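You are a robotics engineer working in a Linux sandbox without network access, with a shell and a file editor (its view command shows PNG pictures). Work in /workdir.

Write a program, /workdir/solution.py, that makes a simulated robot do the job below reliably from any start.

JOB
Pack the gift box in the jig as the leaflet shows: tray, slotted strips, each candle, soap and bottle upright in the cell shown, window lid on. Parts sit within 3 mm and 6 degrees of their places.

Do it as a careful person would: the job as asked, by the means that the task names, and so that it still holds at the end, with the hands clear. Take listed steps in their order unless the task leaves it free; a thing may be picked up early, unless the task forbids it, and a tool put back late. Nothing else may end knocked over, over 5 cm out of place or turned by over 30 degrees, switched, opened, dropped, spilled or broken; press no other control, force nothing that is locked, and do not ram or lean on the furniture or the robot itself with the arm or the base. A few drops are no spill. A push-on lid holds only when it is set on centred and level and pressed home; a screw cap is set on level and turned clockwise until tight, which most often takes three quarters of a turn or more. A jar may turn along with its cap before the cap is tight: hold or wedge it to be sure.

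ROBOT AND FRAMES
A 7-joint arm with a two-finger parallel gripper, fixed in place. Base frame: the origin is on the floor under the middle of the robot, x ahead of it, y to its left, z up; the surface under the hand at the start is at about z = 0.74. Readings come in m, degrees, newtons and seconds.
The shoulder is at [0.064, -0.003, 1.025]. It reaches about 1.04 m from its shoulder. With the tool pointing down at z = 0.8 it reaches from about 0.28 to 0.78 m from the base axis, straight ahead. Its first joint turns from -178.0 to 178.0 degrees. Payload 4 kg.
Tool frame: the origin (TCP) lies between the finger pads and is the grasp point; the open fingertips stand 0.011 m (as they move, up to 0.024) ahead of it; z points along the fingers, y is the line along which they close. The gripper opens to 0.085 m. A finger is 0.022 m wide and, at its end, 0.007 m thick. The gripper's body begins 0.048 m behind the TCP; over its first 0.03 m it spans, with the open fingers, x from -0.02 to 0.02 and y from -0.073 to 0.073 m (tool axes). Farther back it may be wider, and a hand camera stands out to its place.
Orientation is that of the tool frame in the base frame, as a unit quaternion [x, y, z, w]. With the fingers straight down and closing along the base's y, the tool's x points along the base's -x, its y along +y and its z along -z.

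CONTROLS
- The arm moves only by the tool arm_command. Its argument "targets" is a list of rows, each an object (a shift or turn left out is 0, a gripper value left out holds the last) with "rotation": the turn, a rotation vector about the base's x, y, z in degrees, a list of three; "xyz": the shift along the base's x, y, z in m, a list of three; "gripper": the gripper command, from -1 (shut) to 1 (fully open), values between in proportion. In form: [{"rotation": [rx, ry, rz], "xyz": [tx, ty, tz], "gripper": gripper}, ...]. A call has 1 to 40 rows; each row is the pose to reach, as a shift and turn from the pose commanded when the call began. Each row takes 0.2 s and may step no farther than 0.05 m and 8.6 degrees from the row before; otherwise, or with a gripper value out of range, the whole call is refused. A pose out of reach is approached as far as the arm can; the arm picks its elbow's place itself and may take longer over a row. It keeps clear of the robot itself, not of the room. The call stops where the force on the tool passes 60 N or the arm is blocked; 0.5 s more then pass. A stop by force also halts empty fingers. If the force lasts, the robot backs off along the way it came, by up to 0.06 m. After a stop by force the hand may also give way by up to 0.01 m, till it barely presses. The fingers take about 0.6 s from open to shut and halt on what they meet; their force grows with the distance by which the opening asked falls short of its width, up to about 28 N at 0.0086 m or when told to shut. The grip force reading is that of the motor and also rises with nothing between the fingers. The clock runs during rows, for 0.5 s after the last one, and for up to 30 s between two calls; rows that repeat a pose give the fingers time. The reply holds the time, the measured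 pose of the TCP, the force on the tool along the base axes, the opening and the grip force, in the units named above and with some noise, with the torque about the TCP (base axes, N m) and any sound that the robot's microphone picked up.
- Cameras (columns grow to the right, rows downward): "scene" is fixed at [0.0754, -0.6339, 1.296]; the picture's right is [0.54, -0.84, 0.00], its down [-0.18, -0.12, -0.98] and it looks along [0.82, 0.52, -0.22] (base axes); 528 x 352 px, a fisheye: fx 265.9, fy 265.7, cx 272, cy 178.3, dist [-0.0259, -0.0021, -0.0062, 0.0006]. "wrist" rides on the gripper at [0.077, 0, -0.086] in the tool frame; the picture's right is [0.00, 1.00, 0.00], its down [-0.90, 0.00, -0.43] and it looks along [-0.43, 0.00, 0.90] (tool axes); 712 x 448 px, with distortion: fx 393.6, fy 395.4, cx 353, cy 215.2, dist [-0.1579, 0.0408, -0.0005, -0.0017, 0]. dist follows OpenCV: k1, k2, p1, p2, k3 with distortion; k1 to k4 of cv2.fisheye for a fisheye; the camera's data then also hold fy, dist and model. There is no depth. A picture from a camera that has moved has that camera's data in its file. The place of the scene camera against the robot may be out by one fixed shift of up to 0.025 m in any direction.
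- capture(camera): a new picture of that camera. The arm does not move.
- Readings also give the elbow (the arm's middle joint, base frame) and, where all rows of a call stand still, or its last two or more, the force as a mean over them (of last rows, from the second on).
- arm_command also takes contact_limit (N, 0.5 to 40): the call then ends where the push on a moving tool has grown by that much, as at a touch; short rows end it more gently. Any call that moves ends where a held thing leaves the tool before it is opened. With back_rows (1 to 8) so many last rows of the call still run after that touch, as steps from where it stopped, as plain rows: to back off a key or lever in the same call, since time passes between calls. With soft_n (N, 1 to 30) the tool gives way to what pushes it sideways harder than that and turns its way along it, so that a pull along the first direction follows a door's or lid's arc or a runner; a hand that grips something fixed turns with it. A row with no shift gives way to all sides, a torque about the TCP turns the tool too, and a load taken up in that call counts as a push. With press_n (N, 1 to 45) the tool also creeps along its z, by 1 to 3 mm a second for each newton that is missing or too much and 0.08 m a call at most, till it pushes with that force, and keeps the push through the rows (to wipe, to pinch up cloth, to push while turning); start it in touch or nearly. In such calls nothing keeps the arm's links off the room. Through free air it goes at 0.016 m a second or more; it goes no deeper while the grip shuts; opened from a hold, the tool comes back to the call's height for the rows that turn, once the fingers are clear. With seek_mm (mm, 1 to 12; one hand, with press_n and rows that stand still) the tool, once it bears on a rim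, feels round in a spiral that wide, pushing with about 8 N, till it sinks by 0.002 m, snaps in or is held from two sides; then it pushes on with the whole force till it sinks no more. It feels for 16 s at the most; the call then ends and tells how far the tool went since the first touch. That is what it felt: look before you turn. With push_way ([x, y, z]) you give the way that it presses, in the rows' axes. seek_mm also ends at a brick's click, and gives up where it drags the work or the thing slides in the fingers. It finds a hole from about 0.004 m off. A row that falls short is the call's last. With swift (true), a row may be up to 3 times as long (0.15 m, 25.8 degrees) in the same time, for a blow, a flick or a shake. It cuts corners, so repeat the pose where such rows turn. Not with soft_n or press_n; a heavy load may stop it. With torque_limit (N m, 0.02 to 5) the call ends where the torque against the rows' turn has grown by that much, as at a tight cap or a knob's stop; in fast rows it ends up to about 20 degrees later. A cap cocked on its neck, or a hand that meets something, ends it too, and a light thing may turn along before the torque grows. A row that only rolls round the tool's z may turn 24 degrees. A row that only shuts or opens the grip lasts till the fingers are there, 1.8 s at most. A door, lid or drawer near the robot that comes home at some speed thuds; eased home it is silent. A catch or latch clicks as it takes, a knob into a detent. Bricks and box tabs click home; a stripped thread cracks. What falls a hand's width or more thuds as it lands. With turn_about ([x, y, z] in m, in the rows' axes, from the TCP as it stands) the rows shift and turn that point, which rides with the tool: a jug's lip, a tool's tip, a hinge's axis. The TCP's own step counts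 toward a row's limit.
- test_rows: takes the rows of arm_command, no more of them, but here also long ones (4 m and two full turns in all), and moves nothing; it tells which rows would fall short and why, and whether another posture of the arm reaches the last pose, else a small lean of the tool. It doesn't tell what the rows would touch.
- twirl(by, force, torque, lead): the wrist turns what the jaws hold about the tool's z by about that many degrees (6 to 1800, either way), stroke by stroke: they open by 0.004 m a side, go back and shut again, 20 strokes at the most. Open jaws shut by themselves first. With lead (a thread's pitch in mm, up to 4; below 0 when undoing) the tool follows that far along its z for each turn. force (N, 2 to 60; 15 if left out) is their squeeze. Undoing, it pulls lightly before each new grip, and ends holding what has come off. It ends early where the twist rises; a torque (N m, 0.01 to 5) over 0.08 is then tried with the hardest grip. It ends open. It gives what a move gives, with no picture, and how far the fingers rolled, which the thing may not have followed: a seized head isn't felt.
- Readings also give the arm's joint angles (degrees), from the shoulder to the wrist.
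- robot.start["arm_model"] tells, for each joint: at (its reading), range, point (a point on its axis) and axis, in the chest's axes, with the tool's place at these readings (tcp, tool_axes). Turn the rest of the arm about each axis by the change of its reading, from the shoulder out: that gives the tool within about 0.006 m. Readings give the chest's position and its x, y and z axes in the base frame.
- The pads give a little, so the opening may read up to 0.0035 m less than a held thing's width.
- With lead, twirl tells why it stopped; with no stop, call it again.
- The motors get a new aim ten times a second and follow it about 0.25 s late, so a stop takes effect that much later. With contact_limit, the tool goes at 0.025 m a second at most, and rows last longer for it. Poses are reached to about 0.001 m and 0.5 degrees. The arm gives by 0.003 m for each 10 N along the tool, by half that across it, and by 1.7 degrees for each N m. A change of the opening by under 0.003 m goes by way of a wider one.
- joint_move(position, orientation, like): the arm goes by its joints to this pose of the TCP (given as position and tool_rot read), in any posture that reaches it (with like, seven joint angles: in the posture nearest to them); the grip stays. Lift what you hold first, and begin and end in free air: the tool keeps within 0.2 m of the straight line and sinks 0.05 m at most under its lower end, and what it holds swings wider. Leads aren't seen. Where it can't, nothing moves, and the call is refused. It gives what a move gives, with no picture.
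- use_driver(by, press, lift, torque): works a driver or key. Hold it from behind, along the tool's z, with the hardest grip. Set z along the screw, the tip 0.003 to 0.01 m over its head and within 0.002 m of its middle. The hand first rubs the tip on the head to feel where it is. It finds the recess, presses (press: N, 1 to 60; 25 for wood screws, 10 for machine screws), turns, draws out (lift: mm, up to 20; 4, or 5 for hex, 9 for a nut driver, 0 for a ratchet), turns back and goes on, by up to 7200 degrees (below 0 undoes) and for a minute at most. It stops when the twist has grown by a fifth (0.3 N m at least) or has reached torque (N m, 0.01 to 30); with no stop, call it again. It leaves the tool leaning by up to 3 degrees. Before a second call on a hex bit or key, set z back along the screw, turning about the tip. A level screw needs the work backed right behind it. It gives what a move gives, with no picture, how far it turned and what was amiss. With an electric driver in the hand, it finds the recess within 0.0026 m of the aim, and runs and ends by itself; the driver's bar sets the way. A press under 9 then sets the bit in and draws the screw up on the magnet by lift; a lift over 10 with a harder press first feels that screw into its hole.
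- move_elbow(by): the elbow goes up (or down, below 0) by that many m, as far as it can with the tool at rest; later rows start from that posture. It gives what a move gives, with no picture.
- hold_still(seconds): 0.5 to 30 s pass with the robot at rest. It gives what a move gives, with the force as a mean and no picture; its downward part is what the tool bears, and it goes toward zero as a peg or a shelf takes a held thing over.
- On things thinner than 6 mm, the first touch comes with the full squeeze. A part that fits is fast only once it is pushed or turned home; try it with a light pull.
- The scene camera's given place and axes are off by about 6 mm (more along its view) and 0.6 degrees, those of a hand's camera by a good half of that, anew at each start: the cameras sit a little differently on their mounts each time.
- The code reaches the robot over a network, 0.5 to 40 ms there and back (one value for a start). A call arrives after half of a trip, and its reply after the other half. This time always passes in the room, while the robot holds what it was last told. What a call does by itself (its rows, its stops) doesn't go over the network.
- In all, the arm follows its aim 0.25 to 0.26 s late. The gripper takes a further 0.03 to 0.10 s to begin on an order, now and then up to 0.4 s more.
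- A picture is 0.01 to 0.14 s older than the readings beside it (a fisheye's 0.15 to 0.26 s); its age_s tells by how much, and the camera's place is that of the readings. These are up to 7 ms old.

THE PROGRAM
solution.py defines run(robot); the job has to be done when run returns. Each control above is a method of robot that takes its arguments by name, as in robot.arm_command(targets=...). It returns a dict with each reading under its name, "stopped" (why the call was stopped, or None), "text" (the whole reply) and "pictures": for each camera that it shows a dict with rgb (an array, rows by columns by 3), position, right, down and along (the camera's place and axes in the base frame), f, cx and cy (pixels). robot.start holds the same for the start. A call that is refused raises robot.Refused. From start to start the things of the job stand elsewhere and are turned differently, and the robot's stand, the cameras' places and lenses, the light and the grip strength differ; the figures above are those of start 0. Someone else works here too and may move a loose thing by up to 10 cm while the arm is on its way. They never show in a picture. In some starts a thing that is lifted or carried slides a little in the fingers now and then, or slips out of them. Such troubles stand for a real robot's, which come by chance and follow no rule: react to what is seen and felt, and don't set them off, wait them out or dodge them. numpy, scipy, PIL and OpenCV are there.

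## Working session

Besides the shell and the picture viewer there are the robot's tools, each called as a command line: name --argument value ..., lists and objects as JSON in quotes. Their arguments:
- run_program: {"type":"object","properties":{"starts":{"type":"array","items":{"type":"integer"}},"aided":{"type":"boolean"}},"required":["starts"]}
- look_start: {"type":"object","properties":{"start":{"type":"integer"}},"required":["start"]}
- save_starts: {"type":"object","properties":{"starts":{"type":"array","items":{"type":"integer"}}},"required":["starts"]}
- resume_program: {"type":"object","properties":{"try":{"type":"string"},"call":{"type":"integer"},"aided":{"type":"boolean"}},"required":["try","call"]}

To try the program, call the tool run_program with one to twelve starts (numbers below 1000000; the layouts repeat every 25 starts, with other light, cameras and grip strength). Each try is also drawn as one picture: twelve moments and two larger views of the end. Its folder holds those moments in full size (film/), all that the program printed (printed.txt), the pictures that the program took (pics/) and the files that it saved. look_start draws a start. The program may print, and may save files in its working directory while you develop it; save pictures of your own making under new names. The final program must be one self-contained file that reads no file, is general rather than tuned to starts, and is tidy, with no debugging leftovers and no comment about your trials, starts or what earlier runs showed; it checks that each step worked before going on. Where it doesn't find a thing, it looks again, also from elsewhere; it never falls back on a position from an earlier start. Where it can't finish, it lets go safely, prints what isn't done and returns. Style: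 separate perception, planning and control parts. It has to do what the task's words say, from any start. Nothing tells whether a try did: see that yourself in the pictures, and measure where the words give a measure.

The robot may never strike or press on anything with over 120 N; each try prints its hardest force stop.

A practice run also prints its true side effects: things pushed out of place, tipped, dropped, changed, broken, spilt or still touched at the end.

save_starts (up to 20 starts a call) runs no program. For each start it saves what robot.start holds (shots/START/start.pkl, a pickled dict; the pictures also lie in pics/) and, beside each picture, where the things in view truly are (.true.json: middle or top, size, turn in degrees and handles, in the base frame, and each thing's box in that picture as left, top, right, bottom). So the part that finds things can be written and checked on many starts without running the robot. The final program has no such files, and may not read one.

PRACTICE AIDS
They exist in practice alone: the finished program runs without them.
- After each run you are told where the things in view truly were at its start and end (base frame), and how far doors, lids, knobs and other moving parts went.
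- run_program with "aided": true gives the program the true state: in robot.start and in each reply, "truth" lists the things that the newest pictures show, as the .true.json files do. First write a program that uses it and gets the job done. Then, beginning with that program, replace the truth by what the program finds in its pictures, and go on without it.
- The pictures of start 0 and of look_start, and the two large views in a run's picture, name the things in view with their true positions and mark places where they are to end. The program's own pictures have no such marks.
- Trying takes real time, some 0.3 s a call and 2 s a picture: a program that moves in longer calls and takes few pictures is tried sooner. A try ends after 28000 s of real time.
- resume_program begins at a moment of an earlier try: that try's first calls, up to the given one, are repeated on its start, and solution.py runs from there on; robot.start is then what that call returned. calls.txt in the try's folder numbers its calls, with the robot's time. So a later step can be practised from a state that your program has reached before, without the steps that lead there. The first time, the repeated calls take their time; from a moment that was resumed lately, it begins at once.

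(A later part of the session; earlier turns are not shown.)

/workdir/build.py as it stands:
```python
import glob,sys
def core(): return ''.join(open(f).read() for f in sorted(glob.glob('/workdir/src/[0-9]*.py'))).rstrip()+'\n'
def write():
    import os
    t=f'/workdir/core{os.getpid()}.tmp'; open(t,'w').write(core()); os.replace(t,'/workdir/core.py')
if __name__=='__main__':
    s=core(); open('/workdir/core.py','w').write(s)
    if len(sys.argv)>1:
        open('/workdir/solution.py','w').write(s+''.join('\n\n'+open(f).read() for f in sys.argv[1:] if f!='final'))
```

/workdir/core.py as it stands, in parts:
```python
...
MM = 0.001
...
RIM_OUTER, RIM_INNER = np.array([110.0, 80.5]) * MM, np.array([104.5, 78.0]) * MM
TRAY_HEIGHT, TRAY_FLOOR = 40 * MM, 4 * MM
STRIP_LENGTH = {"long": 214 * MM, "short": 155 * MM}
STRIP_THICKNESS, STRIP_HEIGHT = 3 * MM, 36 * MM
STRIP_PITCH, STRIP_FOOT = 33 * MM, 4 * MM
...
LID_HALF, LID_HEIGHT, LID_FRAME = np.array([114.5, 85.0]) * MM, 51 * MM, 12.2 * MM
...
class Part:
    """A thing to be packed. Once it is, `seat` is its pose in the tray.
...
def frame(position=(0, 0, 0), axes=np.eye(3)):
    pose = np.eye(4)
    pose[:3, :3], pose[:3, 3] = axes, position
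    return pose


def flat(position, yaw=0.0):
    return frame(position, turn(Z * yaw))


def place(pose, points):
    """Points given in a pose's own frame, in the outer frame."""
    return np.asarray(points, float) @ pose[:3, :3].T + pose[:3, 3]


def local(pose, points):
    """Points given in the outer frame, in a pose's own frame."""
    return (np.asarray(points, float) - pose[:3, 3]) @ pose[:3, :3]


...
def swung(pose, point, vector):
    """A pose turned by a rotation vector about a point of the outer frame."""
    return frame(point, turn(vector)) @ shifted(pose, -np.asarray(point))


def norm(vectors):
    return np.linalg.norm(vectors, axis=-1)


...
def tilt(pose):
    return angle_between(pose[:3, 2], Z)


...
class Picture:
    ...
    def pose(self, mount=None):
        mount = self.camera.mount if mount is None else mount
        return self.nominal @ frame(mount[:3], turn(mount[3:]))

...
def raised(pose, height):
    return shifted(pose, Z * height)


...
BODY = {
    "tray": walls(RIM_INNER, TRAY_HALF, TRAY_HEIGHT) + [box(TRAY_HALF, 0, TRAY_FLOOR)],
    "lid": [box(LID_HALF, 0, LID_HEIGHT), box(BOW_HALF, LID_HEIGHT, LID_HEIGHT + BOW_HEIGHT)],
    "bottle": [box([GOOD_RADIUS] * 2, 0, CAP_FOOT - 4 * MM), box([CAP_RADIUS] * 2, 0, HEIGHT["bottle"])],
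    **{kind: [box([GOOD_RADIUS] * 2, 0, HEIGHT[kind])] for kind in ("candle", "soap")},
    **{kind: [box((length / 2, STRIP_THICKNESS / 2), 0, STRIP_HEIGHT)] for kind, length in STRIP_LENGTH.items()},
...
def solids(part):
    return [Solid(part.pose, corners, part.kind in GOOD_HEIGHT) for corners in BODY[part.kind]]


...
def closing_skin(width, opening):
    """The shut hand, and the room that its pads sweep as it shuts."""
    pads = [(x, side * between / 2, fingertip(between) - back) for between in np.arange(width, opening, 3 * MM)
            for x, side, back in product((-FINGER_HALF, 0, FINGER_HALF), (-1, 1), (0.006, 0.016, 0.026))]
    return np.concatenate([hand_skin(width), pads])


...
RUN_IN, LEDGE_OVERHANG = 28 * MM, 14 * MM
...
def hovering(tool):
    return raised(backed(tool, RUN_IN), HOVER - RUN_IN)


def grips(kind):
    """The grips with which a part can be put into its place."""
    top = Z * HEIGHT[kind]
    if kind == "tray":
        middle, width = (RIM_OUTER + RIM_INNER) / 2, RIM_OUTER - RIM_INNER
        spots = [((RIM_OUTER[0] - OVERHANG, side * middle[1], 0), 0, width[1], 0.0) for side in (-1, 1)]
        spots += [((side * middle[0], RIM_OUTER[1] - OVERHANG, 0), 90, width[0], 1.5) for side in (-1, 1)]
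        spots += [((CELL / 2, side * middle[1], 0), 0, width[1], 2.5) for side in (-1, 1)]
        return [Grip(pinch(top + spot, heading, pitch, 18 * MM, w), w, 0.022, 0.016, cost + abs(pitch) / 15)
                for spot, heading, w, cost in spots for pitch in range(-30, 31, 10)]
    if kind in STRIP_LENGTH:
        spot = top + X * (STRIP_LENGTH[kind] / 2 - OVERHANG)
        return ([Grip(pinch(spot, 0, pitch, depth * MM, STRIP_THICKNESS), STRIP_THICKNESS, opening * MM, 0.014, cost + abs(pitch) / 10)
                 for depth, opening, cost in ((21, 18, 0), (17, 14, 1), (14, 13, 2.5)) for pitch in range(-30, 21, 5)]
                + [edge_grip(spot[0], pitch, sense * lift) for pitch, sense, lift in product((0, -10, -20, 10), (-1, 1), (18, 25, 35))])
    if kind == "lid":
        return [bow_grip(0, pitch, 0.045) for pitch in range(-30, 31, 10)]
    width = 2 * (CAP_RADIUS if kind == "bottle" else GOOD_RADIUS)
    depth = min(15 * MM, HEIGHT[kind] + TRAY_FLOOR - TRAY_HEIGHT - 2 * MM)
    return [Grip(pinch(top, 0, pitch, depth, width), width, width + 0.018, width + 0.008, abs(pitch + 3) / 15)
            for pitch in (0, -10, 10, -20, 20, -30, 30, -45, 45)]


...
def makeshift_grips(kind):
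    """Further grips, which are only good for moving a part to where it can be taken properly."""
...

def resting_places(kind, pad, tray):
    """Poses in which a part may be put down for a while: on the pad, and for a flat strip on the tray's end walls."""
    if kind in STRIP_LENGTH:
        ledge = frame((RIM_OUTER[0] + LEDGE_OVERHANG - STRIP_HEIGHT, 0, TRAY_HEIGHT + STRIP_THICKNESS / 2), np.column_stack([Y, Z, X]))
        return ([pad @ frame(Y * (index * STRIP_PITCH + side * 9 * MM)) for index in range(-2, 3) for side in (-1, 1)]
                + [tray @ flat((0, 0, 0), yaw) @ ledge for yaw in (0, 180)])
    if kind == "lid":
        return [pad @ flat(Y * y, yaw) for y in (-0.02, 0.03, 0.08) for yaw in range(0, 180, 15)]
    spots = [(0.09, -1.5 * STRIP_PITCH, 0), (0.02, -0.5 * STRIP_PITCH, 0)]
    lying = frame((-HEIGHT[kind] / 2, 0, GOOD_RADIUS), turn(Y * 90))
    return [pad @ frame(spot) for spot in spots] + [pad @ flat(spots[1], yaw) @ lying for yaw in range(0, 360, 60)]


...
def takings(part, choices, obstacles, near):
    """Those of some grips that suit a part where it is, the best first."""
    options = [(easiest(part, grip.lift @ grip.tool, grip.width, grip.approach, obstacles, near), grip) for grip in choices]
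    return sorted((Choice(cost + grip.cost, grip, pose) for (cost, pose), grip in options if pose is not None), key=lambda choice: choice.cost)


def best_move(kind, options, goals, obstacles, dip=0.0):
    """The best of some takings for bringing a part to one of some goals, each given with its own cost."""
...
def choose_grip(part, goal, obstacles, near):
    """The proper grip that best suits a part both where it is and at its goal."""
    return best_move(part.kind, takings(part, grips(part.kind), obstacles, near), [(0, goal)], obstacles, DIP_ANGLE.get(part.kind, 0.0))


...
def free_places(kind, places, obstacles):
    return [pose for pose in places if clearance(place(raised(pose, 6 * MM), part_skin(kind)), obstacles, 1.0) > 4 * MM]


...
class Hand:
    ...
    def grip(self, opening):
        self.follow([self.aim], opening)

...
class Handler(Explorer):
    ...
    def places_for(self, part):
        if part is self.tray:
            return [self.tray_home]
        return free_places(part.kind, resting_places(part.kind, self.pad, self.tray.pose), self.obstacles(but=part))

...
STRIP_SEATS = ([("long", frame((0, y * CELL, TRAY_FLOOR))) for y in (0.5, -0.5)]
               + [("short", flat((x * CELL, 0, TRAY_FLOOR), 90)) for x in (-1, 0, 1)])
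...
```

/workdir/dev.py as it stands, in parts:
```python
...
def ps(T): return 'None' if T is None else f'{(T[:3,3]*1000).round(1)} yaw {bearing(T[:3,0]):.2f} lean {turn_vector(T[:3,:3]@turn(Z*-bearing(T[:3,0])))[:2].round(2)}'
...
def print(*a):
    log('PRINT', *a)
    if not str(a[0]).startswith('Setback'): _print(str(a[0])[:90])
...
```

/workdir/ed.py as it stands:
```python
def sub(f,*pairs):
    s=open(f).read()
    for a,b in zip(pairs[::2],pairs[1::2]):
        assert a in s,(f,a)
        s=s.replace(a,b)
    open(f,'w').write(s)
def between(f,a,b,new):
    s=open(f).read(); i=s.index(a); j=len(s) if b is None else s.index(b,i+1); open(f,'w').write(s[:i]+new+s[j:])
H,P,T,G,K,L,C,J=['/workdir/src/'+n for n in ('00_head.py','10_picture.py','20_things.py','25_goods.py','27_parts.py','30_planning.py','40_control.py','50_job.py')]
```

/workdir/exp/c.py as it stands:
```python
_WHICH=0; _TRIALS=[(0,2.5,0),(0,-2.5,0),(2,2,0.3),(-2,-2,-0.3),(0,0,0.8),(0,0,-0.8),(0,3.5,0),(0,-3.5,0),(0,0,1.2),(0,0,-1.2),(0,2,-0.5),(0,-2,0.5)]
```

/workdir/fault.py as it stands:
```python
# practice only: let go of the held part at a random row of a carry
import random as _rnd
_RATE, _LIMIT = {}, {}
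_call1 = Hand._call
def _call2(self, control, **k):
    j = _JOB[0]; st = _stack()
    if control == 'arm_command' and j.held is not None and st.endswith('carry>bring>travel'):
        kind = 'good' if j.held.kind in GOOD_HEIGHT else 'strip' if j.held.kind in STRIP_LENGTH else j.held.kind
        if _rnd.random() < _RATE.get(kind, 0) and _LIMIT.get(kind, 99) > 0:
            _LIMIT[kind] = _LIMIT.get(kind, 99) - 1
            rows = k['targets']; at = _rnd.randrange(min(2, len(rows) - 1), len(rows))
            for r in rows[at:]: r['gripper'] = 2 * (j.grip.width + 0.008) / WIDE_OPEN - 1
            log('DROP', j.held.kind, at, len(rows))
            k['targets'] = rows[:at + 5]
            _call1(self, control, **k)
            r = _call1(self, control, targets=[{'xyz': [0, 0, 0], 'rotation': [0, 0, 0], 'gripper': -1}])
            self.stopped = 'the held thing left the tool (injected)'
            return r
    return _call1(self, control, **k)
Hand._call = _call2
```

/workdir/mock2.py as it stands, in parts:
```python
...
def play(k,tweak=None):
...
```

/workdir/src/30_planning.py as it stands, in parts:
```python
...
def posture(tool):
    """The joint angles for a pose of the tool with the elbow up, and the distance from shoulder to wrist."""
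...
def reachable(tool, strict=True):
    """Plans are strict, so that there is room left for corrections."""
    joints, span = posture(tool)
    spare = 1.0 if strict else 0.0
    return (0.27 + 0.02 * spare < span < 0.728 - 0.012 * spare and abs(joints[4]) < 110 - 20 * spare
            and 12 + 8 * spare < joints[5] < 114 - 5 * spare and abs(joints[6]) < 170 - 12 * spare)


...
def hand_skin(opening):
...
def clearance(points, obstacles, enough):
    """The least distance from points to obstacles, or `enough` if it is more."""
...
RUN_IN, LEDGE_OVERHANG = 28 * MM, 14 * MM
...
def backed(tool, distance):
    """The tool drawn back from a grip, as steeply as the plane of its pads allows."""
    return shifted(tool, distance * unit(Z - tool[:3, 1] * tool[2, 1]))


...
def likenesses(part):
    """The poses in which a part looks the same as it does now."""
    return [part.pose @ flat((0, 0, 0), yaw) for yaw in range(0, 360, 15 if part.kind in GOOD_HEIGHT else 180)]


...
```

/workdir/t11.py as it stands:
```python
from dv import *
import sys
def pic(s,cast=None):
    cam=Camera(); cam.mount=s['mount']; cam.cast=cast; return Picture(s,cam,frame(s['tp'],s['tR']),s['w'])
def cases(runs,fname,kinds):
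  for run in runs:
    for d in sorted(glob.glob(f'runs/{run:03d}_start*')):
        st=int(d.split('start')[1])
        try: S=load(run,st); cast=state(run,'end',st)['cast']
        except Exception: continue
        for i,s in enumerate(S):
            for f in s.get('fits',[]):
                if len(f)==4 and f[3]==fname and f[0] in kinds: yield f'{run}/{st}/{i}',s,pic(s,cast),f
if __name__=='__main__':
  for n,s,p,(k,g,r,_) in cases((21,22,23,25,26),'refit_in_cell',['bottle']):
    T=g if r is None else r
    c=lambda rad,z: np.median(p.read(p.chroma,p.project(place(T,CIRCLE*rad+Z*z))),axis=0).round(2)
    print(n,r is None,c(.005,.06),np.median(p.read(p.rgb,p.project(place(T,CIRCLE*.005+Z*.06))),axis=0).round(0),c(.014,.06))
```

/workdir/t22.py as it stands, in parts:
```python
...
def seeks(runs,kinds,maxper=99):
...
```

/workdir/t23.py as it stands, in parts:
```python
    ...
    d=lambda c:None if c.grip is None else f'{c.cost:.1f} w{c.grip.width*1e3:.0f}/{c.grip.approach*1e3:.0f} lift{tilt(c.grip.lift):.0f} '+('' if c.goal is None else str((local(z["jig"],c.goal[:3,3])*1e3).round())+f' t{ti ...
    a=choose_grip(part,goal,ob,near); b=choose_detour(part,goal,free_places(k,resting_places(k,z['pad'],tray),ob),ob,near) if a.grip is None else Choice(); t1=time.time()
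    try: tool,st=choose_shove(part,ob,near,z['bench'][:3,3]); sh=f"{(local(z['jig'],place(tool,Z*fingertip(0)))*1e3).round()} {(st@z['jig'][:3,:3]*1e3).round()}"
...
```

```bash
cd /workdir && cat > e.py <<'E'
from ed import *
between(L,'def resting_places','    if kind == "lid":\n        return [pad @','''def ledge(yaw, reach, height):
    """The pose of a strip that lies flat on an edge of a box, with its top edge jutting out."""
    return flat(Z * height, yaw) @ frame((reach + LEDGE_OVERHANG - STRIP_HEIGHT, 0, STRIP_THICKNESS / 2), np.column_stack([Y, Z, X]))


def resting_places(kind, pad, tray, lid):
    """Poses in which a part may be put down for a while: on the pad, and for a flat strip on the tray or the lid."""
    if kind in STRIP_LENGTH:
        return ([pad @ frame(Y * (index * STRIP_PITCH + side * 9 * MM)) for index in range(-2, 3) for side in (-1, 1)]
                + [tray @ ledge(yaw, RIM_OUTER[0], TRAY_HEIGHT) for yaw in (0, 180)]
                + [lid @ ledge(90 * side, LID_HALF[side % 2], LID_HEIGHT) for side in range(4)])
''')
sub(J,'resting_places(part.kind, self.pad, self.tray.pose)','resting_places(part.kind, self.pad, self.tray.pose, self.lid.pose)')
sub('t23.py',"resting_places(k,z['pad'],tray)","resting_places(k,z['pad'],tray,z['lid'][1])")
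E
python3 e.py && python3 build.py && time python3 t23.py long,short 3 32; sed -n 1,60p mock2.py
```

```text
32/6/44 short [-190.  -54.    0.] tilt 90 | None | 21.0 w36/50 lift0 [87. -0. 42.] t90 5s | shove [-190.  -54.    3.] [  9. -34.  -0.] 0s
32/8/47 short [-13.  -5.  41.] tilt 90 | None | None 15s | shove [-13.  -5.  44.] [34.  9.  0.] 0s
32/9/41 long [-220.  -51.    1.] tilt 84 | None | 23.0 w36/50 lift0 [89.  1. 42.] t90 4s | shove [-220.  -51.    4.] [-25.  25.   0.] 0s
32/10/41 long [-303.  -38.    3.] tilt 80 | None | None 11s | shove [-303.  -38.    6.] [25. 25.  0.] 0s
32/14/38 long [-321.  -52.   -0.] tilt 90 | None | None 6s | shove [-322.  -54.    6.] [30. 18.  0.] 0s
32/15/42 short [-320.  -99.    8.] tilt 0 | 4.7 w3/18 lift0 [2. 1. 4.] t0 | None 0s | shove [-338. -111.   22.] [37. 21. -0.] 0s
32/16/44 short [-321. -124.   16.] tilt 0 | 0.7 w3/18 lift0 [-2.  0.  4.] t0 | None 0s | shove [-360. -135.   -0.] [46. 12. -0.] 0s
32/17/50 long [-101.  -33.   41.] tilt 90 | None | 22.2 w36/50 lift0 [89.  0. 42.] t90 4s | shove [-101.  -33.   44.] [34.  9.  0.] 0s
"kinematic mock of the whole job"
from mock import *
import traceback
class R:
    class Refused(Exception): pass
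    def __init__(s):
        s.T=from_polar((45,.45,1.06,0,0,0)); s.w=.085; s.t=0; s.job=None; s.start=s.rep(); s.n=0
    def rep(s):
        c=s.T@frame(LENS)
        return {'position':s.T[:3,3],'tool_rot':Rotation.from_matrix(s.T[:3,:3]).as_quat(),'gripper_width':s.w,'wrist_force':[0,0,0],'moment':[0,0,0],'joint angles':[0]*7,'stopped':None,
          'pictures':{'wrist':dict(position=c[:3,3],right=c[:3,0],down=c[:3,1],along=c[:3,2])}}
    def arm_command(s,targets,**k):
        T0=s.T; s.n+=1
        for r in targets:
            T=frame(T0[:3,3]+r['xyz'],turn(r['rotation'])@T0[:3,:3]); d,a=apart(T,s.T); assert d<=.05 and a<=8.6,(d,a)
            assert reachable(T,False),('unreach',posture(T)); s.T=T; s.t+=.2
            if 'gripper' in r: s.w=(r['gripper']+1)/2*.085 or s.width
        s.t+=.5; return s.rep()
    def joint_move(s,position,orientation,like): s.T=frame(position,Rotation.from_quat(orientation).as_matrix()); return s.rep()
    def capture(s,camera): return s.rep()
def play(k,tweak=None):
    W=world(k); r=R(); job=Packer(r); c=core
    c.Picture=lambda d,cam,tool,o:__import__("types").SimpleNamespace(tool=tool); c.find_jig=lambda p:W['jig']; c.calibrate_on_jig=lambda j,p:Fit(j,1,99); c.find_plan=lambda *a:W['plan']; c.read_plan=lambda *a:W['layout']
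    c.find_rack=lambda *a:W['rack']; c.find_lid=lambda *a:Fit(W['lid'],1,99); c.find_tray=lambda *a:Fit(W['tray'],1,99); c.find_goods=lambda *a:[Part(*g) for g in W['goods']]
    c.refit=lambda p,_:p.pose; c.refit_jig=lambda p,_:p; c.refit_rim=lambda p,*_:p; c.refit_held=lambda p,_:p.pose; c.refit_in_cell=lambda p,_:p.pose
    c.find_part=lambda p,*a:(level(p.pose,0.752) if p.kind=='lid' else level(p.pose,0.746) if p.pose[2,3]==W['jig'][2,3] else p.pose)
    take=job.take
    def t(part,grip): r.width=grip.width; take(part,grip)
    job.take=t
    lo=job.lower_onto
    def l(goal,*a): lo(goal,*a); job.hand.go(job.carrying(goal))
    job.lower_onto=l
    rel=job.release
    def rl():
        low=place(job.hand.pose@job.in_hand,part_skin(job.held.kind))[:,2].min()
        if low<0.75: job.hand.go(raised(job.hand.aim,0.752-low))
        rel()
    job.release=rl
    if tweak: tweak(job,W,r)
    c.refit_seated_lid=lambda g,_:g
    while job.pending():
        name,step=job.pending()[0]
        try: step()
        except Exception as e: print(k,name,[f.name for f in traceback.extract_tb(e.__traceback__)][2:],e); return
    print(k,'ok',r.n,round(r.t))
if __name__=='__main__':
    for k in map(int,sys.argv[1:]) if sys.argv[1:] else range(25): play(k)
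real	0m47.573s
user	0m47.493s
sys	0m0.187s
```

```bash
cd /workdir && cat > t27.py <<'E'
from t22 import *
STRIP_GOAL={'long':STRIP_SEATS[0][1],'short':STRIP_SEATS[3][1]}
for n,s,P,(k,g,old,_),known,fix,z in seeks([32],['short'],12):
    if old is None or norm(P[0].eye-s['mid'])>.33: continue
    if not ('8/47' in str(n) or '15/52' in str(n)): continue
    part=Part(k,old); ob=fix+[x for p in known if p.kind in BODY for x in solids(p)]; near=P[-1].tool; tray=z['tray'][1]; goal=tray@STRIP_GOAL[k]
    print(n,k,old[:3,3],tilt(old), [(p.kind,(local(z['jig'],p.pose[:3,3])*1e3).round()) for p in known if p.kind in STRIP_LENGTH])
    T=takings(part,grips(k)+makeshift_grips(k),ob,near)
    print([(float(round(c.cost,1)),round(c.grip.width*1e3),round(c.grip.approach*1e3)) for c in T][:5])
    places=free_places(k,resting_places(k,z['pad'],tray,z['lid'][1]),ob)
    for p in places:
        print((local(z['jig'],p[:3,3])*1e3).round(),tilt(p).round(),choose_grip(Part(k,p),goal,ob,near).cost, best_move(k,T,[(0,p)],ob).cost, len(takings(Part(k,p),grips(k)+makeshift_grips(k)[:63],ob,near)) if tilt(p)>45 else '')
    print(choose_grip(Part(k,places[4]),tray@STRIP_SEATS[4][1],ob,near).cost)
E
python3 t27.py
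```

```text
32/8/47 short [0.2819 0.5192 0.7949] 89.99999999999997 [('short', array([0., 3., 4.])), ('short', array([-51.,   3.,   4.])), ('long', array([  2., -24.,   4.])), ('long', array([ 2., 29.,  4.]))]
[(2.2, 36, 50), (3.2, 36, 50), (3.5, 36, 50), (4.0, 36, 43), (4.7, 36, 50)]
[-313. -183.   -2.] 0.0 inf 18.10528023515701 
[-314. -165.   -2.] 0.0 inf 18.11317922615716 
[-315. -150.   -2.] 0.0 inf 18.119585532108616 
[-316. -132.   -2.] 0.0 inf 18.12706665018501 
[-316. -117.   -2.] 0.0 inf 18.133132914558608 
[-317.  -99.   -2.] 0.0 inf 18.140216103411287 
[-318.  -84.   -2.] 0.0 inf 18.145959348407317 
[-319.  -66.   -2.] 0.0 inf 18.152665331361472 
[-319.  -51.   -2.] 0.0 inf 18.15810294968497 
[-320.  -33.   -2.] 0.0 inf 18.16445261251119 
[90.  2. 42.] 90.0 inf 2.264403131925011 24
[-86.   3.  42.] 90.0 inf 4.032256414223798 4
[-418.   75.   51.] 90.0 inf inf 0
[-323.   16.   51.] 90.0 inf 6.855152999091745 25
[-233.   84.   51.] 90.0 inf 4.515366733661402 15
[-329.  142.   51.] 90.0 inf inf 0
1.1596193982432441
32/15/52 short [0.5536 0.4763 0.7537] 90.0 [('short', array([-322., -161.,  -10.])), ('short', array([-54.,   3.,   4.])), ('long', array([  0., -27.,   4.])), ('long', array([ 0., 26.,  4.]))]
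[(2.7, 36, 50), (3.1, 36, 50), (4.2, 36, 43), (4.6, 36, 43), (4.8, 36, 50)]
[-322. -169.   -2.] 0.0 9.701766938932893 inf 
[-322. -151.   -2.] 0.0 6.876103996708144 inf 
[-322. -136.   -2.] 0.0 2.208108989266487 inf 
[-322. -118.   -2.] 0.0 2.472594928671495 inf 
[-322. -103.   -2.] 0.0 2.4434393925590356 inf 
[-322.  -85.   -2.] 0.0 5.107111631878156 inf 
[-322.  -70.   -2.] 0.0 5.7435762386355655 inf 
[-322.  -52.   -2.] 0.0 5.712611804174708 inf 
[-322.  -37.   -2.] 0.0 6.425830536918031 inf 
[-322.  -19.   -2.] 0.0 6.479016328535647 inf 
[88.  0. 42.] 90.0 inf 3.525120581747291 0
[-88.  -0.  41.] 90.0 inf 6.386142609029148 0
[-449.  210.   44.] 93.0 inf inf 0
[-405.  107.   52.] 88.0 inf inf 0
[-293.  112.   55.] 87.0 10.506060744438779 inf 8
[-338.  214.   47.] 92.0 inf inf 0
2.4663542245414503
```

```bash
cd /workdir && sed -i 's/+ \[lid @ ledge(90 \* side/+ [level(lid, pad[2, 3]) @ ledge(90 * side/' src/30_planning.py && python3 build.py && python3 t27.py | tail -8; cat src/27_parts.py; grep -n "def find_lid" -A25 src/20_things.py
```

```text
[-322.  -52.   -2.] 0.0 5.712611804174708 inf 
[-322.  -37.   -2.] 0.0 6.425830536918031 inf 
[-322.  -19.   -2.] 0.0 6.479016328535647 inf 
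[88.  0. 42.] 90.0 inf 3.525120581747291 0
[-88.  -0.  41.] 90.0 inf 6.386142609029148 0
[-448.  206.   51.] 90.0 inf inf 0
[-336.  210.   51.] 90.0 inf inf 0
2.4663542245414503
# ======================================================================================
# Perception: keeping track of a part
# ======================================================================================

def outline_of(kind):
    if kind in STRIP_LENGTH:
        return strip_outline(kind)
    return good_outline(kind) if kind in GOOD_HEIGHT else {"tray": tray_outline, "lid": lid_outline}[kind]


def in_shadow(outline):
    """In the hand's shadow, cardboard loses its colour."""
    return lambda eye: [edge._replace(look="any") if edge.look == "brown" else edge for edge in outline(eye)]


def refit(part, pictures):
    """The pose of a part that rests near where it was last seen, or None if it is not there."""
    if part.kind in GOOD_HEIGHT:
        fits = [refine_good(part.kind, part.pose, pictures, slack(5, 5, 1 if tilt(part.pose) < 50 else 5, 2, 2, 0.01))]
        if tilt(part.pose) < 5:
            upright = refine_good(part.kind, level(part.pose), pictures, slack(5, 5, 0.3, 0.1, 0.1, 0.01))
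            fits = [upright._replace(count=1.25 * upright.count)] + fits
        fit = best_fit(fits, count=20)
    elif part.kind in STRIP_LENGTH:
        outline, room = strip_outline(part.kind, PAD_THICKNESS - STRIP_FOOT), slack(5, 4, 0.5, 2, 0.3, 2)
        fit = best_fit([fit_edges(part.pose, outline, pictures, 4 * MM, room)])
        fit = fit or best_fit([fit_edges(part.pose, in_shadow(outline), pictures, 2.5 * MM, room)])
    else:
        fit = best_fit([(refine_tray if part.kind == "tray" else refine_lid)(part.pose, pictures, 5 * MM)], support=0.45)
    return None if fit is None else fit.pose


def uncovered(outline, pose, covers):
    """An outline less what other parts hide of it."""
    def visible(eye):
        edges = outline(eye)
        for cover in covers:
            for corners in BODY[cover.kind]:
                into = inverse(cover.pose) @ pose
                edges = [some(edge, ~crosses(corners, place(into, eye), place(into, edge.points))) for edge in edges]
        return edges
    return visible


def refit_rim(tray, pictures, strips, goods):
    """The pose of the tray in the jig, judged by its rim and the tops of the strips in it, or None."""
    tops = []
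    for strip in strips:
        for edge in rectangle((STRIP_LENGTH[strip.kind] / 2, STRIP_THICKNESS / 2), STRIP_HEIGHT, "bright", spacing=12 * MM)[2:]:
            tops.append(Edges(place(strip.seat, edge.points), *(way @ strip.seat[:3, :3].T for way in edge[1:3]), edge.look))
    outline = uncovered(lambda eye: tray_rim(eye) + tops, tray, goods)
    fit = best_fit([fit_edges(tray, outline, pictures, reach, slack(4, 4, 0.1, 0.1, 0.1, 1)) for reach in (2 * MM, 5 * MM)], support=0.5)
    return None if fit is None else fit.pose


def refit_in_cell(part, pictures):
    """The pose of a good that stands upright in its cell, of which only the top shows, or None."""
    fits = []
    for outline in top_outlines(part.kind):
        guess, = scan_edges([part.pose], lattice(7.5 * MM, 1.5 * MM), outline, pictures)
        fits.append(fit_edges(guess, outline, pictures, 2 * MM, slack(3, 3, 0.3, 0.1, 0.1, 0.01)))
    fit = best_fit(fits, support=0.6, count=12)
    return None if fit is None else fit.pose


def refit_seated_lid(goal, pictures):
    """The pose of the lid if it shows level and at the height of its goal, or None."""
    fit = best_fit([fit_edges(goal, lid_outline, pictures, 4 * MM, slack(3, 3, 1, 0.3, 0.3, 1))], support=0.45)
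    return None if fit is None else fit.pose


def refit_held(part, picture):
    """The pose of a part between the pads: as it was taken, unless it has clearly slid."""
    outline, tool = in_shadow(outline_of(part.kind)), picture.tool
    across = np.abs(part.pose[:3, :3].T @ tool[:3, 1]) > 0.7
    loose = slack(*np.where(across, 0.3, 4), 0.2, 0.2, 0.5)
    tight = np.minimum(loose, slack(4, 4, 0.3, 0.2, 0.2, 0.5))
    slides = lattice(12 * MM, 2 * MM) @ tool[:3, [0, 2, 1]].T
    if part.kind in GOOD_HEIGHT:
        loose[5], tight = 0.01, slack(0.3, 0.3, 0.3, 0.2, 0.2, 0.01)
    elif part.kind in STRIP_LENGTH:
        loose = tight = slack(4, 1, 0.3, 0.02, 0.2, 0.02)
        slides = np.outer(np.arange(-14, 15) * MM, part.pose[:3, 0])
    guesses = scan_edges([part.pose], slides, outline, [picture], MM)
    taken = max((fit_edges(part.pose, outline, [picture], reach, tight) for reach in (1.5 * MM, 5 * MM)), key=lambda fit: fit.count)
    slid = best_fit([fit_edges(guess, outline, [picture], 2 * MM, loose) for guess in guesses[:3]], count=1.3 * taken.count + 3)
    return slid.pose if slid else taken.pose if taken.support > 0.4 else part.pose


def find_part(part, pictures, centre, known, fixtures):
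    """The pose of a part that may lie in any way near a centre, or None."""
    if part.kind in GOOD_HEIGHT:
        return find_tumbled_good(part.kind, pictures, centre, known)
    if part.kind in STRIP_LENGTH:
        return find_strip(part.kind, pictures, centre, known, fixtures)
    return find_tumbled_box(part.kind, pictures, centre, known)


145:def find_lid(pictures, near, within):
146-    def ribbon(x, y):
147-        return (outside(x, y, (RIBBON_HALF, LID_HALF[1])) < 0).astype(int)
148-
149-    grid = ground_grid(near, within + 0.15, TABLE_HEIGHT + PAD_THICKNESS + LID_HEIGHT, 4 * MM)
150-    layers = [(evidence(pictures, "kraft", grid, strict=False), slab(LID_HALF, LID_FRAME, 0.02)),
151-              (evidence(pictures, "ribbon", grid, strict=False), ribbon)]
152-    fits = [refine_lid(shifted(pose, -LID_HEIGHT * Z), pictures, 12 * MM)
153-            for score, pose in search(layers, grid, 0.17, np.arange(0, 180, 3), keep=2) if score > 0.15]
154-    return best_fit(fits, support=0.4)
155-
156-
```

```bash
cd /workdir && sed -i 's/+ \[level(lid, pad\[2, 3\]) @ ledge(90 \* side/+ [lid @ ledge(90 * side/' src/30_planning.py && python3 build.py && cat >> t27.py <<'E'
    if '15/52' in n:
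      print(ps(z['lid'][1]) if 0 else tilt(z['lid'][1]), z['lid'][1][:3,3])
      p=places[-2]
      for c in T[:6]:
        grip=c.grip
        for pose in likenesses(Part(k,p)):
            tool=pose@grip.tool
            room = min(clearance(place(backed(tool, share * RUN_IN), hand_skin(grip.release)), ob, 6 * MM) for share in (0, 0.5, 1))
            print(round(tool[2,2],2),reachable(tool),posture(tool)[0].round(),room)
E
python3 t27.py | tail -13
```

```text
4.133782044076187 [0.785  0.6068 0.7509]
-1.0 False [ 40.  82.   0.   0.  -1. 102. 107.] 0.0033332758538646423
1.0 False [ 35. 123.   0.   0. 179. 119.  66.] -0.3116439280330984
-1.0 False [ 40.  82.   0.   0.  -1. 102. -73.] 0.0033332758538646423
1.0 False [  35.  123.    0.    0.  179.  119. -114.] -0.310178584182042
-1.0 False [ 40.  82.   0.   0.  -1. 102. 107.] 0.0033332758538646423
1.0 False [ 35. 123.   0.   0. 179. 119.  66.] -0.3116439280330984
-1.0 False [ 40.  82.   0.   0.  -1. 102. -73.] 0.0033332758538646423
1.0 False [  35.  123.    0.    0.  179.  119. -114.] -0.310178584182042
-0.97 False [ 43.  82.   0.   0.  13.  97. 107.] 0.003287845580815421
0.97 False [  33.  122.    0.    0. -165.  124.   73.] -0.3105595790442213
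-0.97 False [ 43.  82.   0.   0.  13.  97. -73.] 0.003287845580815421
0.97 False [  33.  122.    0.    0. -165.  124. -107.] -0.3179211199003213
```

```bash
cd /workdir && sed -i "s/st.endswith('carry>bring>travel')/st.endswith('carry>bring>travel>travel')/" fault.py && (timeout 550 python3 mock2.py 0 3 7 12 18 2>&1 | tail) && python3 res.py 30 5 s05 exp/slot.py exp/c.py
```

```text
0 setting in strip 1 ['carry_to_tray', 'carry', 'bring'] the hand cannot bring the long strip to its place
3 setting in strip 1 ['carry_to_tray', 'carry', 'bring'] the hand cannot bring the long strip to its place
7 setting in strip 1 ['carry_to_tray', 'carry', 'bring'] the hand cannot bring the long strip to its place
12 setting in strip 1 ['carry_to_tray', 'carry', 'bring'] the hand cannot bring the long strip to its place
18 setting in strip 1 ['carry_to_tray', 'carry', 'bring'] the hand cannot bring the long strip to its place
try 030_start5 call 51
```

```bash
cd /workdir && cat > t28.py <<'E'
from mock2 import *
e0=core.easiest
def e(part,tip,width,opening,obstacles,near,strict=True,dip=0.0):
    r=e0(part,tip,width,opening,obstacles,near,strict,dip)
    if not strict and r[1] is None:
        print(part.kind,part.pose.round(3),tip.round(4),width,opening,dip)
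        for pose in likenesses(part):
            tool=pose@tip
            tipped = raised(swung(tool, tool[:3, 3], pose[:3, 1] * dip), 0.055)
            print([reachable(s,False) for s in (tool,hovering(tool),tipped)],[clearance(place(backed(tool, share * RUN_IN), hand_skin(opening)), obstacles, 6 * MM) for share in (0, 0.5, 1)],clearance(place(tool, closing_skin(width, opening)), obstacles, MM))
    return r
core.easiest=e
play(0)
E
python3 t28.py; head -12 mock.py; diff src_v4/50_job.py src/50_job.py | head -80
```

```text
long [[-0.032  0.999  0.     0.396]
 [-0.999 -0.032  0.     0.482]
 [ 0.     0.     1.     0.752]
 [ 0.     0.     0.     1.   ]] [[ 1.     -0.      0.      0.039 ]
 [ 0.     -1.     -0.      0.    ]
 [-0.     -0.     -1.      0.0393]
 [ 0.      0.      0.      1.    ]] 0.003 0.014 0.0
[np.True_, np.True_, np.True_] [np.float64(0.0007385882955305407), np.float64(0.0012574535885944327), 0.006] -0.000932798830286247
[np.True_, np.True_, np.True_] [np.float64(0.0008331371078181024), np.float64(0.0013231825841674583), 0.006] -0.0010273476425737512
long [[-0.032  0.999  0.     0.414]
 [-0.999 -0.032  0.     0.481]
 [ 0.     0.     1.     0.752]
 [ 0.     0.     0.     1.   ]] [[ 1.     -0.      0.      0.039 ]
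 [ 0.     -1.     -0.      0.    ]
 [-0.     -0.     -1.      0.0393]
 [ 0.      0.      0.      1.    ]] 0.003 0.014 0.0
[np.True_, np.True_, np.True_] [np.float64(0.00016839862210826632), np.float64(0.0009554502301900975), 0.006] -0.0012665999874279447
[np.True_, np.True_, np.True_] [np.float64(7.384980982070482e-05), np.float64(0.000947829490882262), 0.006] -0.0013611487997155062
long [[-0.032  0.999  0.     0.429]
 [-0.999 -0.032  0.     0.481]
 [ 0.     0.     1.     0.752]
 [ 0.     0.     0.     1.   ]] [[ 1.     -0.      0.      0.039 ]
 [ 0.     -1.     -0.      0.    ]
 [-0.     -0.     -1.      0.0393]
 [ 0.      0.      0.      1.    ]] 0.003 0.014 0.0
[np.True_, np.True_, np.True_] [np.float64(0.0007159910218526959), np.float64(0.0012068333129432644), 0.006] -0.0009119308219745645
[np.True_, np.True_, np.True_] [np.float64(0.0007448220483447896), np.float64(0.0012009184284272926), 0.006] -0.000940761848466601
long [[-0.032  0.999  0.     0.447]
 [-0.999 -0.032  0.     0.48 ]
 [ 0.     0.     1.     0.752]
 [ 0.     0.     0.     1.   ]] [[ 1.     -0.      0.      0.039 ]
 [ 0.     -1.     -0.      0.    ]
 [-0.     -0.     -1.      0.0393]
 [ 0.      0.      0.      1.    ]] 0.003 0.014 0.0
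[np.True_, np.True_, np.True_] [np.float64(0.0001896090085566919), np.float64(0.0008723541713056056), 0.006] -0.0012259060335541993
[np.True_, np.True_, np.True_] [np.float64(0.00016077798206459823), np.float64(0.0008278018978485858), 0.006] -0.0012547370600462932
long [[-0.032  0.999  0.     0.462]
 [-0.999 -0.032  0.     0.48 ]
 [ 0.     0.     1.     0.752]
 [ 0.     0.     0.     1.   ]] [[ 1.     -0.      0.      0.039 ]
 [ 0.     -1.     -0.      0.    ]
 [-0.     -0.     -1.      0.0393]
 [ 0.      0.      0.      1.    ]] 0.003 0.014 0.0
[np.True_, np.True_, np.True_] [np.float64(0.000731705726967818), np.float64(0.0011317388758056495), 0.006] -0.000908727850571749
[np.True_, np.True_, np.True_] [np.float64(0.0007317880383836957), np.float64(0.0011369454016879185), 0.006] -0.0009088101619875695
long [[-0.032  0.999  0.     0.48 ]
 [-0.999 -0.032  0.     0.479]
 [ 0.     0.     1.     0.752]
 [ 0.     0.     0.     1.   ]] [[ 1.     -0.      0.      0.039 ]
 [ 0.     -1.     -0.      0.    ]
 [-0.     -0.     -1.      0.0393]
 [ 0.      0.      0.      1.    ]] 0.003 0.014 0.0
[np.True_, np.True_, np.True_] [np.float64(0.0001926308729535795), np.float64(0.0007695479082466707), 0.006] -0.0012332747070775145
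[np.True_, np.True_, np.True_] [np.float64(0.00019254856153770182), np.float64(0.0007775022925943601), 0.006] -0.0012333570184933917
long [[-0.032  0.999  0.     0.495]
 [-0.999 -0.032  0.     0.479]
 [ 0.     0.     1.     0.752]
 [ 0.     0.     0.     1.   ]] [[ 1.     -0.      0.      0.039 ]
 [ 0.     -1.     -0.      0.    ]
 [-0.     -0.     -1.      0.0393]
 [ 0.      0.      0.      1.    ]] 0.003 0.014 0.0
[np.True_, np.True_, np.True_] [np.float64(0.0010138880119296306), np.float64(0.0011411189743653302), 0.006] -0.0011265665115935467
[np.True_, np.True_, np.True_] [np.float64(0.0010683118879175032), np.float64(0.0012007950647273781), 0.006] -0.0011809903875814175
long [[-0.032  0.999  0.     0.513]
 [-0.999 -0.032  0.     0.478]
 [ 0.     0.     1.     0.752]
 [ 0.     0.     0.     1.   ]] [[ 1.     -0.      0.      0.039 ]
 [ 0.     -1.     -0.      0.    ]
 [-0.     -0.     -1.      0.0393]
 [ 0.      0.      0.      1.    ]] 0.003 0.014 0.0
[np.True_, np.True_, np.True_] [np.float64(-0.00022797728288761988), np.float64(0.0006870376091592448), 0.006] -0.0012916103806809337
[np.True_, np.True_, np.True_] [np.float64(-0.00028240115887549267), np.float64(0.00070492689187238), 0.006] -0.0012371865046930611
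long [[-0.032  0.999  0.     0.396]
 [-0.999 -0.032  0.     0.482]
 [ 0.     0.     1.     0.752]
 [ 0.     0.     0.     1.   ]] [[ 1.     -0.      0.      0.039 ]
 [ 0.     -1.     -0.      0.    ]
 [-0.     -0.     -1.      0.0273]
 [ 0.      0.      0.      1.    ]] 0.003 0.014 0.0
[np.True_, np.True_, np.True_] [np.float64(0.0006312652396849665), np.float64(0.0007564754715049344), np.float64(0.003044202632002182)] -0.0008674314115232611
[np.True_, np.True_, np.True_] [np.float64(0.0007258140519723045), np.float64(0.0008510242837922724), np.float64(0.0030715387772912435)] -0.0009200245867279535
long [[-0.032  0.999  0.     0.414]
 [-0.999 -0.032  0.     0.481]
 [ 0.     0.     1.     0.752]
 [ 0.     0.     0.     1.   ]] [[ 1.     -0.      0.      0.039 ]
 [ 0.     -1.     -0.      0.    ]
 [-0.     -0.     -1.      0.0273]
 [ 0.      0.      0.      1.    ]] 0.003 0.014 0.0
[np.True_, np.True_, np.True_] [np.float64(0.00014335657574415946), np.float64(0.00015051144613387212), np.float64(0.0029505083397531363)] -0.001159276931582371
[np.True_, np.True_, np.True_] [np.float64(4.880776345682152e-05), np.float64(5.596263384653418e-05), np.float64(0.0029476336003642772)] -0.0012538257438697085
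long [[-0.032  0.999  0.     0.429]
 [-0.999 -0.032  0.     0.481]
 [ 0.     0.     1.     0.752]
 [ 0.     0.     0.     1.   ]] [[ 1.     -0.      0.      0.039 ]
 [ 0.     -1.     -0.      0.    ]
 [-0.     -0.     -1.      0.0273]
 [ 0.      0.      0.      1.    ]] 0.003 0.014 0.0
[np.True_, np.True_, np.True_] [np.float64(0.0005765352123758777), np.float64(0.0007392336567656329), np.float64(0.002961684673849288)] -0.0009217492020145261
[np.True_, np.True_, np.True_] [np.float64(0.000605366238867742), np.float64(0.0007680646832574972), np.float64(0.002931331512046206)] -0.0008929181755226613
long [[-0.032  0.999  0.     0.447]
 [-0.999 -0.032  0.     0.48 ]
 [ 0.     0.     1.     0.752]
 [ 0.     0.     0.     1.   ]] [[ 1.     -0.      0.      0.039 ]
 [ 0.     -1.     -0.      0.    ]
 [-0.     -0.     -1.      0.0273]
 [ 0.      0.      0.      1.    ]] 0.003 0.014 0.0
[np.True_, np.True_, np.True_] [np.float64(0.00015706931967862615), np.float64(0.00016636637364375508), np.float64(0.0028662839878761696)] -0.0010864502240773809
[np.True_, np.True_, np.True_] [np.float64(0.00012823829318676146), np.float64(0.0001375353471518904), np.float64(0.0028240410727781275)] -0.0011152812505692453
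long [[-0.032  0.999  0.     0.462]
 [-0.999 -0.032  0.     0.48 ]
 [ 0.     0.     1.     0.752]
 [ 0.     0.     0.     1.   ]] [[ 1.     -0.      0.      0.039 ]
 [ 0.     -1.     -0.      0.    ]
 [-0.     -0.     -1.      0.0273]
 [ 0.      0.      0.      1.    ]] 0.003 0.014 0.0
[np.True_, np.True_, np.True_] [np.float64(0.0006093829790573503), np.float64(0.0007520928516196938), np.float64(0.0028618706680944854)] -0.0008891232125799486
[np.True_, np.True_, np.True_] [np.float64(0.0006094652904730042), np.float64(0.0007521751630353477), np.float64(0.002869567050279763)] -0.0008890409011642945
long [[-0.032  0.999  0.     0.48 ]
 [-0.999 -0.032  0.     0.479]
 [ 0.     0.     1.     0.752]
 [ 0.     0.     0.     1.   ]] [[ 1.     -0.      0.      0.039 ]
 [ 0.     -1.     -0.      0.    ]
 [-0.     -0.     -1.      0.0273]
 [ 0.      0.      0.      1.    ]] 0.003 0.014 0.0
[np.True_, np.True_, np.True_] [np.float64(0.00016408889844099798), np.float64(0.00017224374830170346), np.float64(0.002761158736633398)] -0.001110951959167047
[np.True_, np.True_, np.True_] [np.float64(0.0001640065870253441), np.float64(0.00017216143688604958), np.float64(0.002769224218537074)] -0.001111034270582701
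long [[-0.032  0.999  0.     0.495]
 [-0.999 -0.032  0.     0.479]
 [ 0.     0.     1.     0.752]
 [ 0.     0.     0.     1.   ]] [[ 1.     -0.      0.      0.039 ]
 [ 0.     -1.     -0.      0.    ]
 [-0.     -0.     -1.      0.0273]
 [ 0.      0.      0.      1.    ]] 0.003 0.014 0.0
[np.True_, np.True_, np.True_] [np.float64(0.0009392279979283775), np.float64(0.0009605594305001973), np.float64(0.002882750227613524)] -0.0014465380001709516
[np.True_, np.True_, np.True_] [np.float64(0.0009936518739160206), np.float64(0.0010149833064878404), np.float64(0.0029256985082235613)] -0.001499038123841407
long [[-0.032  0.999  0.     0.513]
 [-0.999 -0.032  0.     0.478]
 [ 0.     0.     1.     0.752]
 [ 0.     0.     0.     1.   ]] [[ 1.     -0.      0.      0.039 ]
 [ 0.     -1.     -0.      0.    ]
 [-0.     -0.     -1.      0.0273]
 [ 0.      0.      0.      1.    ]] 0.003 0.014 0.0
[np.True_, np.True_, np.True_] [np.float64(-0.0005479487714650246), np.float64(-0.00017464870145818593), np.float64(0.0026758455726400986)] -0.000971638892103527
[np.True_, np.True_, np.True_] [np.float64(-0.0006023726474526681), np.float64(-0.00022907257744582952), np.float64(0.002700880853999745)] -0.0009172150161158856
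long [[-0.001  1.     0.     0.603]
 [-1.    -0.001  0.     0.138]
 [ 0.     0.     1.     0.758]
 [ 0.     0.     0.     1.   ]] [[ 1.     -0.      0.      0.039 ]
 [ 0.     -1.     -0.      0.    ]
 [-0.     -0.     -1.      0.0153]
 [ 0.      0.      0.      1.    ]] 0.003 0.014 6.0
[np.True_, np.True_, np.True_] [np.float64(-0.005142087161716366), np.float64(0.00486110107954474), 0.006] -0.0050027736712082655
[np.True_, np.True_, np.True_] [np.float64(-0.005135643612863691), np.float64(0.00486110107954474), 0.006] -0.00499633012235559
0 setting in strip 1 ['carry_to_tray', 'carry', 'bring'] the hand cannot bring the long strip to its place
"kinematic mock: checks planning and code paths, with perception replaced by the surveyed poses"
import build,sys,pickle,types,time
build.write()
import core
from core import *
import dv
def world(k):
    import os
    f=f'v/world{k}.pkl'
    if not os.path.exists(f):
        P,jig=dv.scene(k); alias={'left':'lid','mid':'goods','right':'goods','side':'goods'}; tag=lambda *t:[p for p in P if alias.get(p.tag,p.tag) in t]
        W=dict(jig=jig,plan=find_plan(tag('leaf'),jig),rack=find_rack(tag('strips','lid'),jig),lid=find_lid(tag('lid','strips'),place(jig,(-.33,.15,0)),.25).pose,
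32c32
<         self.hand.move(route(self.hand.aim, goal, points, self.obstacles()), opening)
---
>         self.hand.travel(route(self.hand.pose, goal, points, self.obstacles()), opening)
174c174,175
< DIP, DIP_GAP = 10 * MM, {"long": 1.0 * MM, "short": 1.8 * MM}
---
> DIP, DIP_GAP = 10 * MM, {"long": 8 * MM, "short": 6 * MM}
> GROOVE_TAPS = np.array([4, 0, -2, 2, -4, 4]) * MM
195c196
<         return free_places(part.kind, resting_places(part.kind, self.pad, self.tray.pose), self.obstacles(but=part))
---
>         return free_places(part.kind, resting_places(part.kind, self.pad, self.tray.pose, self.lid.pose), self.obstacles(but=part))
244c245
<         """Push a part out of a place where it cannot be grasped."""
---
>         """Push a part out of a place where it cannot be grasped; a flat strip is dragged under the fingertips."""
250,252c251,257
<         hand.go(raised(hand.pose, 0.8 * MM))
<         hand.feel(shifted(hand.aim, stroke), 4.0)
<         hand.go(shifted(hand.aim, -unit(stroke) * 3 * MM))
---
>         if lies_flat(part):
>             hand.press([shifted(hand.aim, stroke * share) for share in np.linspace(0, 1, 9)], -Z, 4.0)
>             hand.go(raised(hand.aim, 0.01))
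>         else:
>             hand.go(raised(hand.pose, 0.8 * MM))
>             hand.feel(shifted(hand.aim, stroke), 4.0)
>             hand.go(shifted(hand.aim, -unit(stroke) * 3 * MM))
261a267,268
>         if not self.holding():
>             raise Trouble(f"the {self.held.name} has slipped out of the fingers")
286a294,302
>     def square_strip(self, places):
>         """Press the held strip onto a support, so that it sits squarely in the fingers."""
>         hand, tool = self.hand, self.carrying(self.bring(places))
>         hand.go(raised(tool, 0.035))
>         hand.feel(raised(tool, -0.012), 10.0, soft_n=1.0)
>         excess = hand.pose[2, 3] - tool[2, 3]
>         hand.settle(raised(tool, excess + 0.5 * MM), 1.2 * MM)
>         self.in_hand = inverse(hand.pose) @ raised(hand.pose @ self.in_hand, -excess)
> 
288c304
<         """Put the held part down for a while. A strip is pressed onto its support, so that it rests squarely."""
---
>         """Put the held part down for a while."""
290,291c306
<         part.seat, goal = None, self.bring(places)
<         hand.go(self.carrying(raised(goal, 0.035)))
---
>         part.seat = None
293,295c308
<             hand.feel(self.carrying(raised(goal, -0.012)), 10.0, soft_n=1.0)
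<             tool = self.carrying(goal)
<             hand.settle(raised(tool, hand.pose[2, 3] - tool[2, 3] + 0.5 * MM), 1.2 * MM)
---
>             self.square_strip(places)
297c310,312
<             hand.feel(self.carrying(raised(goal, -0.015)), 3.0, step=7 * MM)
---
>             tool = self.carrying(self.bring(places))
>             hand.go(raised(tool, 0.035))
>             hand.feel(raised(tool, -0.015), 3.0, step=7 * MM)
299,301c314
<         if part.kind in STRIP_LENGTH:
<             part.pose, part.fresh = raised(part.pose, goal[2, 3] - part.pose[2, 3]), tilt(goal) > 45
<         part.lost = part in (self.tray, self.lid)
---
>         part.lost, part.fresh = part in (self.tray, self.lid), lies_flat(part)
357,370c370,377
<         for gap in DIP_GAP[kind] + np.array([0, 0.8, 1.6, 3.5]) * MM:
<             on_rim = shifted(goal, Z * (TRAY_HEIGHT - TRAY_FLOOR) - along * gap)
<             tipped = swung(on_rim, place(on_rim, end), across * angle)
<             above, dipped = (self.carrying(tipped @ frame(Z * height)) for height in (4 * MM, -DIP))
<             hand.go(above)
<             hand.settle(above)
<             if hand.feel(dipped, 3.0, step=7 * MM) < 3 * MM:
<                 break
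<         else:
<             raise Trouble("the strip's first end missed its place")
```

```bash
cd /workdir && sed -i 's/    rel=job.release/    job.meet_wall=lambda along,across:job.hand.go(shifted(job.hand.aim,along*DIP_GAP[job.held.kind]))\n    rel=job.release/' mock2.py && (timeout 550 python3 mock2.py 0 3 7 12 18 2>&1 | tail -5 | cut -c1-200)
```

```text
0 ok 260 421
3 ok 248 402
7 ok 250 405
12 ok 250 406
18 ok 249 400
```

resume_program --try "030_start5" --call 51 --aided true

```text
start 5: the program ran to its end; ended at 440 s after 295 calls; force stops 0; side effects: none; picture: runs/040_start5/film.png
truly, at the start (base frame, m): kraft tray middle [0.677, 0.334, 0.766], turned -46.0 degrees; long strip middle [0.103, 0.681, 0.762], turned -51.0 degrees; long strip middle [0.129, 0.701, 0.762], turned -51.0 degrees; short strip middle [0.026, 0.618, 0.762], turned -51.0 degrees; short strip middle [0.052, 0.639, 0.762], turned -51.0 degrees; short strip middle [0.078, 0.66, 0.762], turned -51.0 degrees; green candle middle [0.239, 0.399, 0.766], turned -60.0 degrees; oil bottle middle [0.541, 0.251, 0.776], turned -95.0 degrees; pink soap middle [0.603, 0.215, 0.773], turned -46.0 degrees; green candle middle [0.636, 0.167, 0.772], turned 44.0 degrees; oil bottle middle [0.434, 0.152, 0.774], turned -158.0 degrees; pink soap middle [0.596, 0.519, 0.767], turned -67.0 degrees; green candle middle [0.777, 0.147, 0.766], turned 64.0 degrees; oil bottle middle [0.611, 0.065, 0.774], turned -167.0 degrees; pink soap middle [0.424, 0.277, 0.773], turned 0.0 degrees; green candle middle [0.341, 0.327, 0.766], turned 143.0 degrees
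truly, at the end (base frame, m): kraft tray middle [0.382, 0.508, 0.774], turned -45.0 degrees; long strip middle [0.103, 0.681, 0.762], turned -51.0 degrees; long strip middle [0.393, 0.539, 0.795], turned -44.0 degrees; short strip middle [0.026, 0.618, 0.762], turned -51.0 degrees; short strip middle [0.052, 0.639, 0.762], turned -51.0 degrees; short strip middle [0.078, 0.66, 0.762], turned -51.0 degrees; green candle middle [0.239, 0.399, 0.766], turned -60.0 degrees; oil bottle middle [0.541, 0.251, 0.776], turned -95.0 degrees; pink soap middle [0.603, 0.215, 0.773], turned -46.0 degrees; green candle middle [0.636, 0.167, 0.772], turned 44.0 degrees; oil bottle middle [0.434, 0.152, 0.774], turned -158.0 degrees; pink soap middle [0.596, 0.519, 0.767], turned -67.0 degrees; green candle middle [0.777, 0.147, 0.766], turned 64.0 degrees; oil bottle middle [0.611, 0.065, 0.774], turned -167.0 degrees; pink soap middle [0.424, 0.277, 0.773], turned 0.0 degrees; green candle middle [0.341, 0.327, 0.766], turned 143.0 degrees
```

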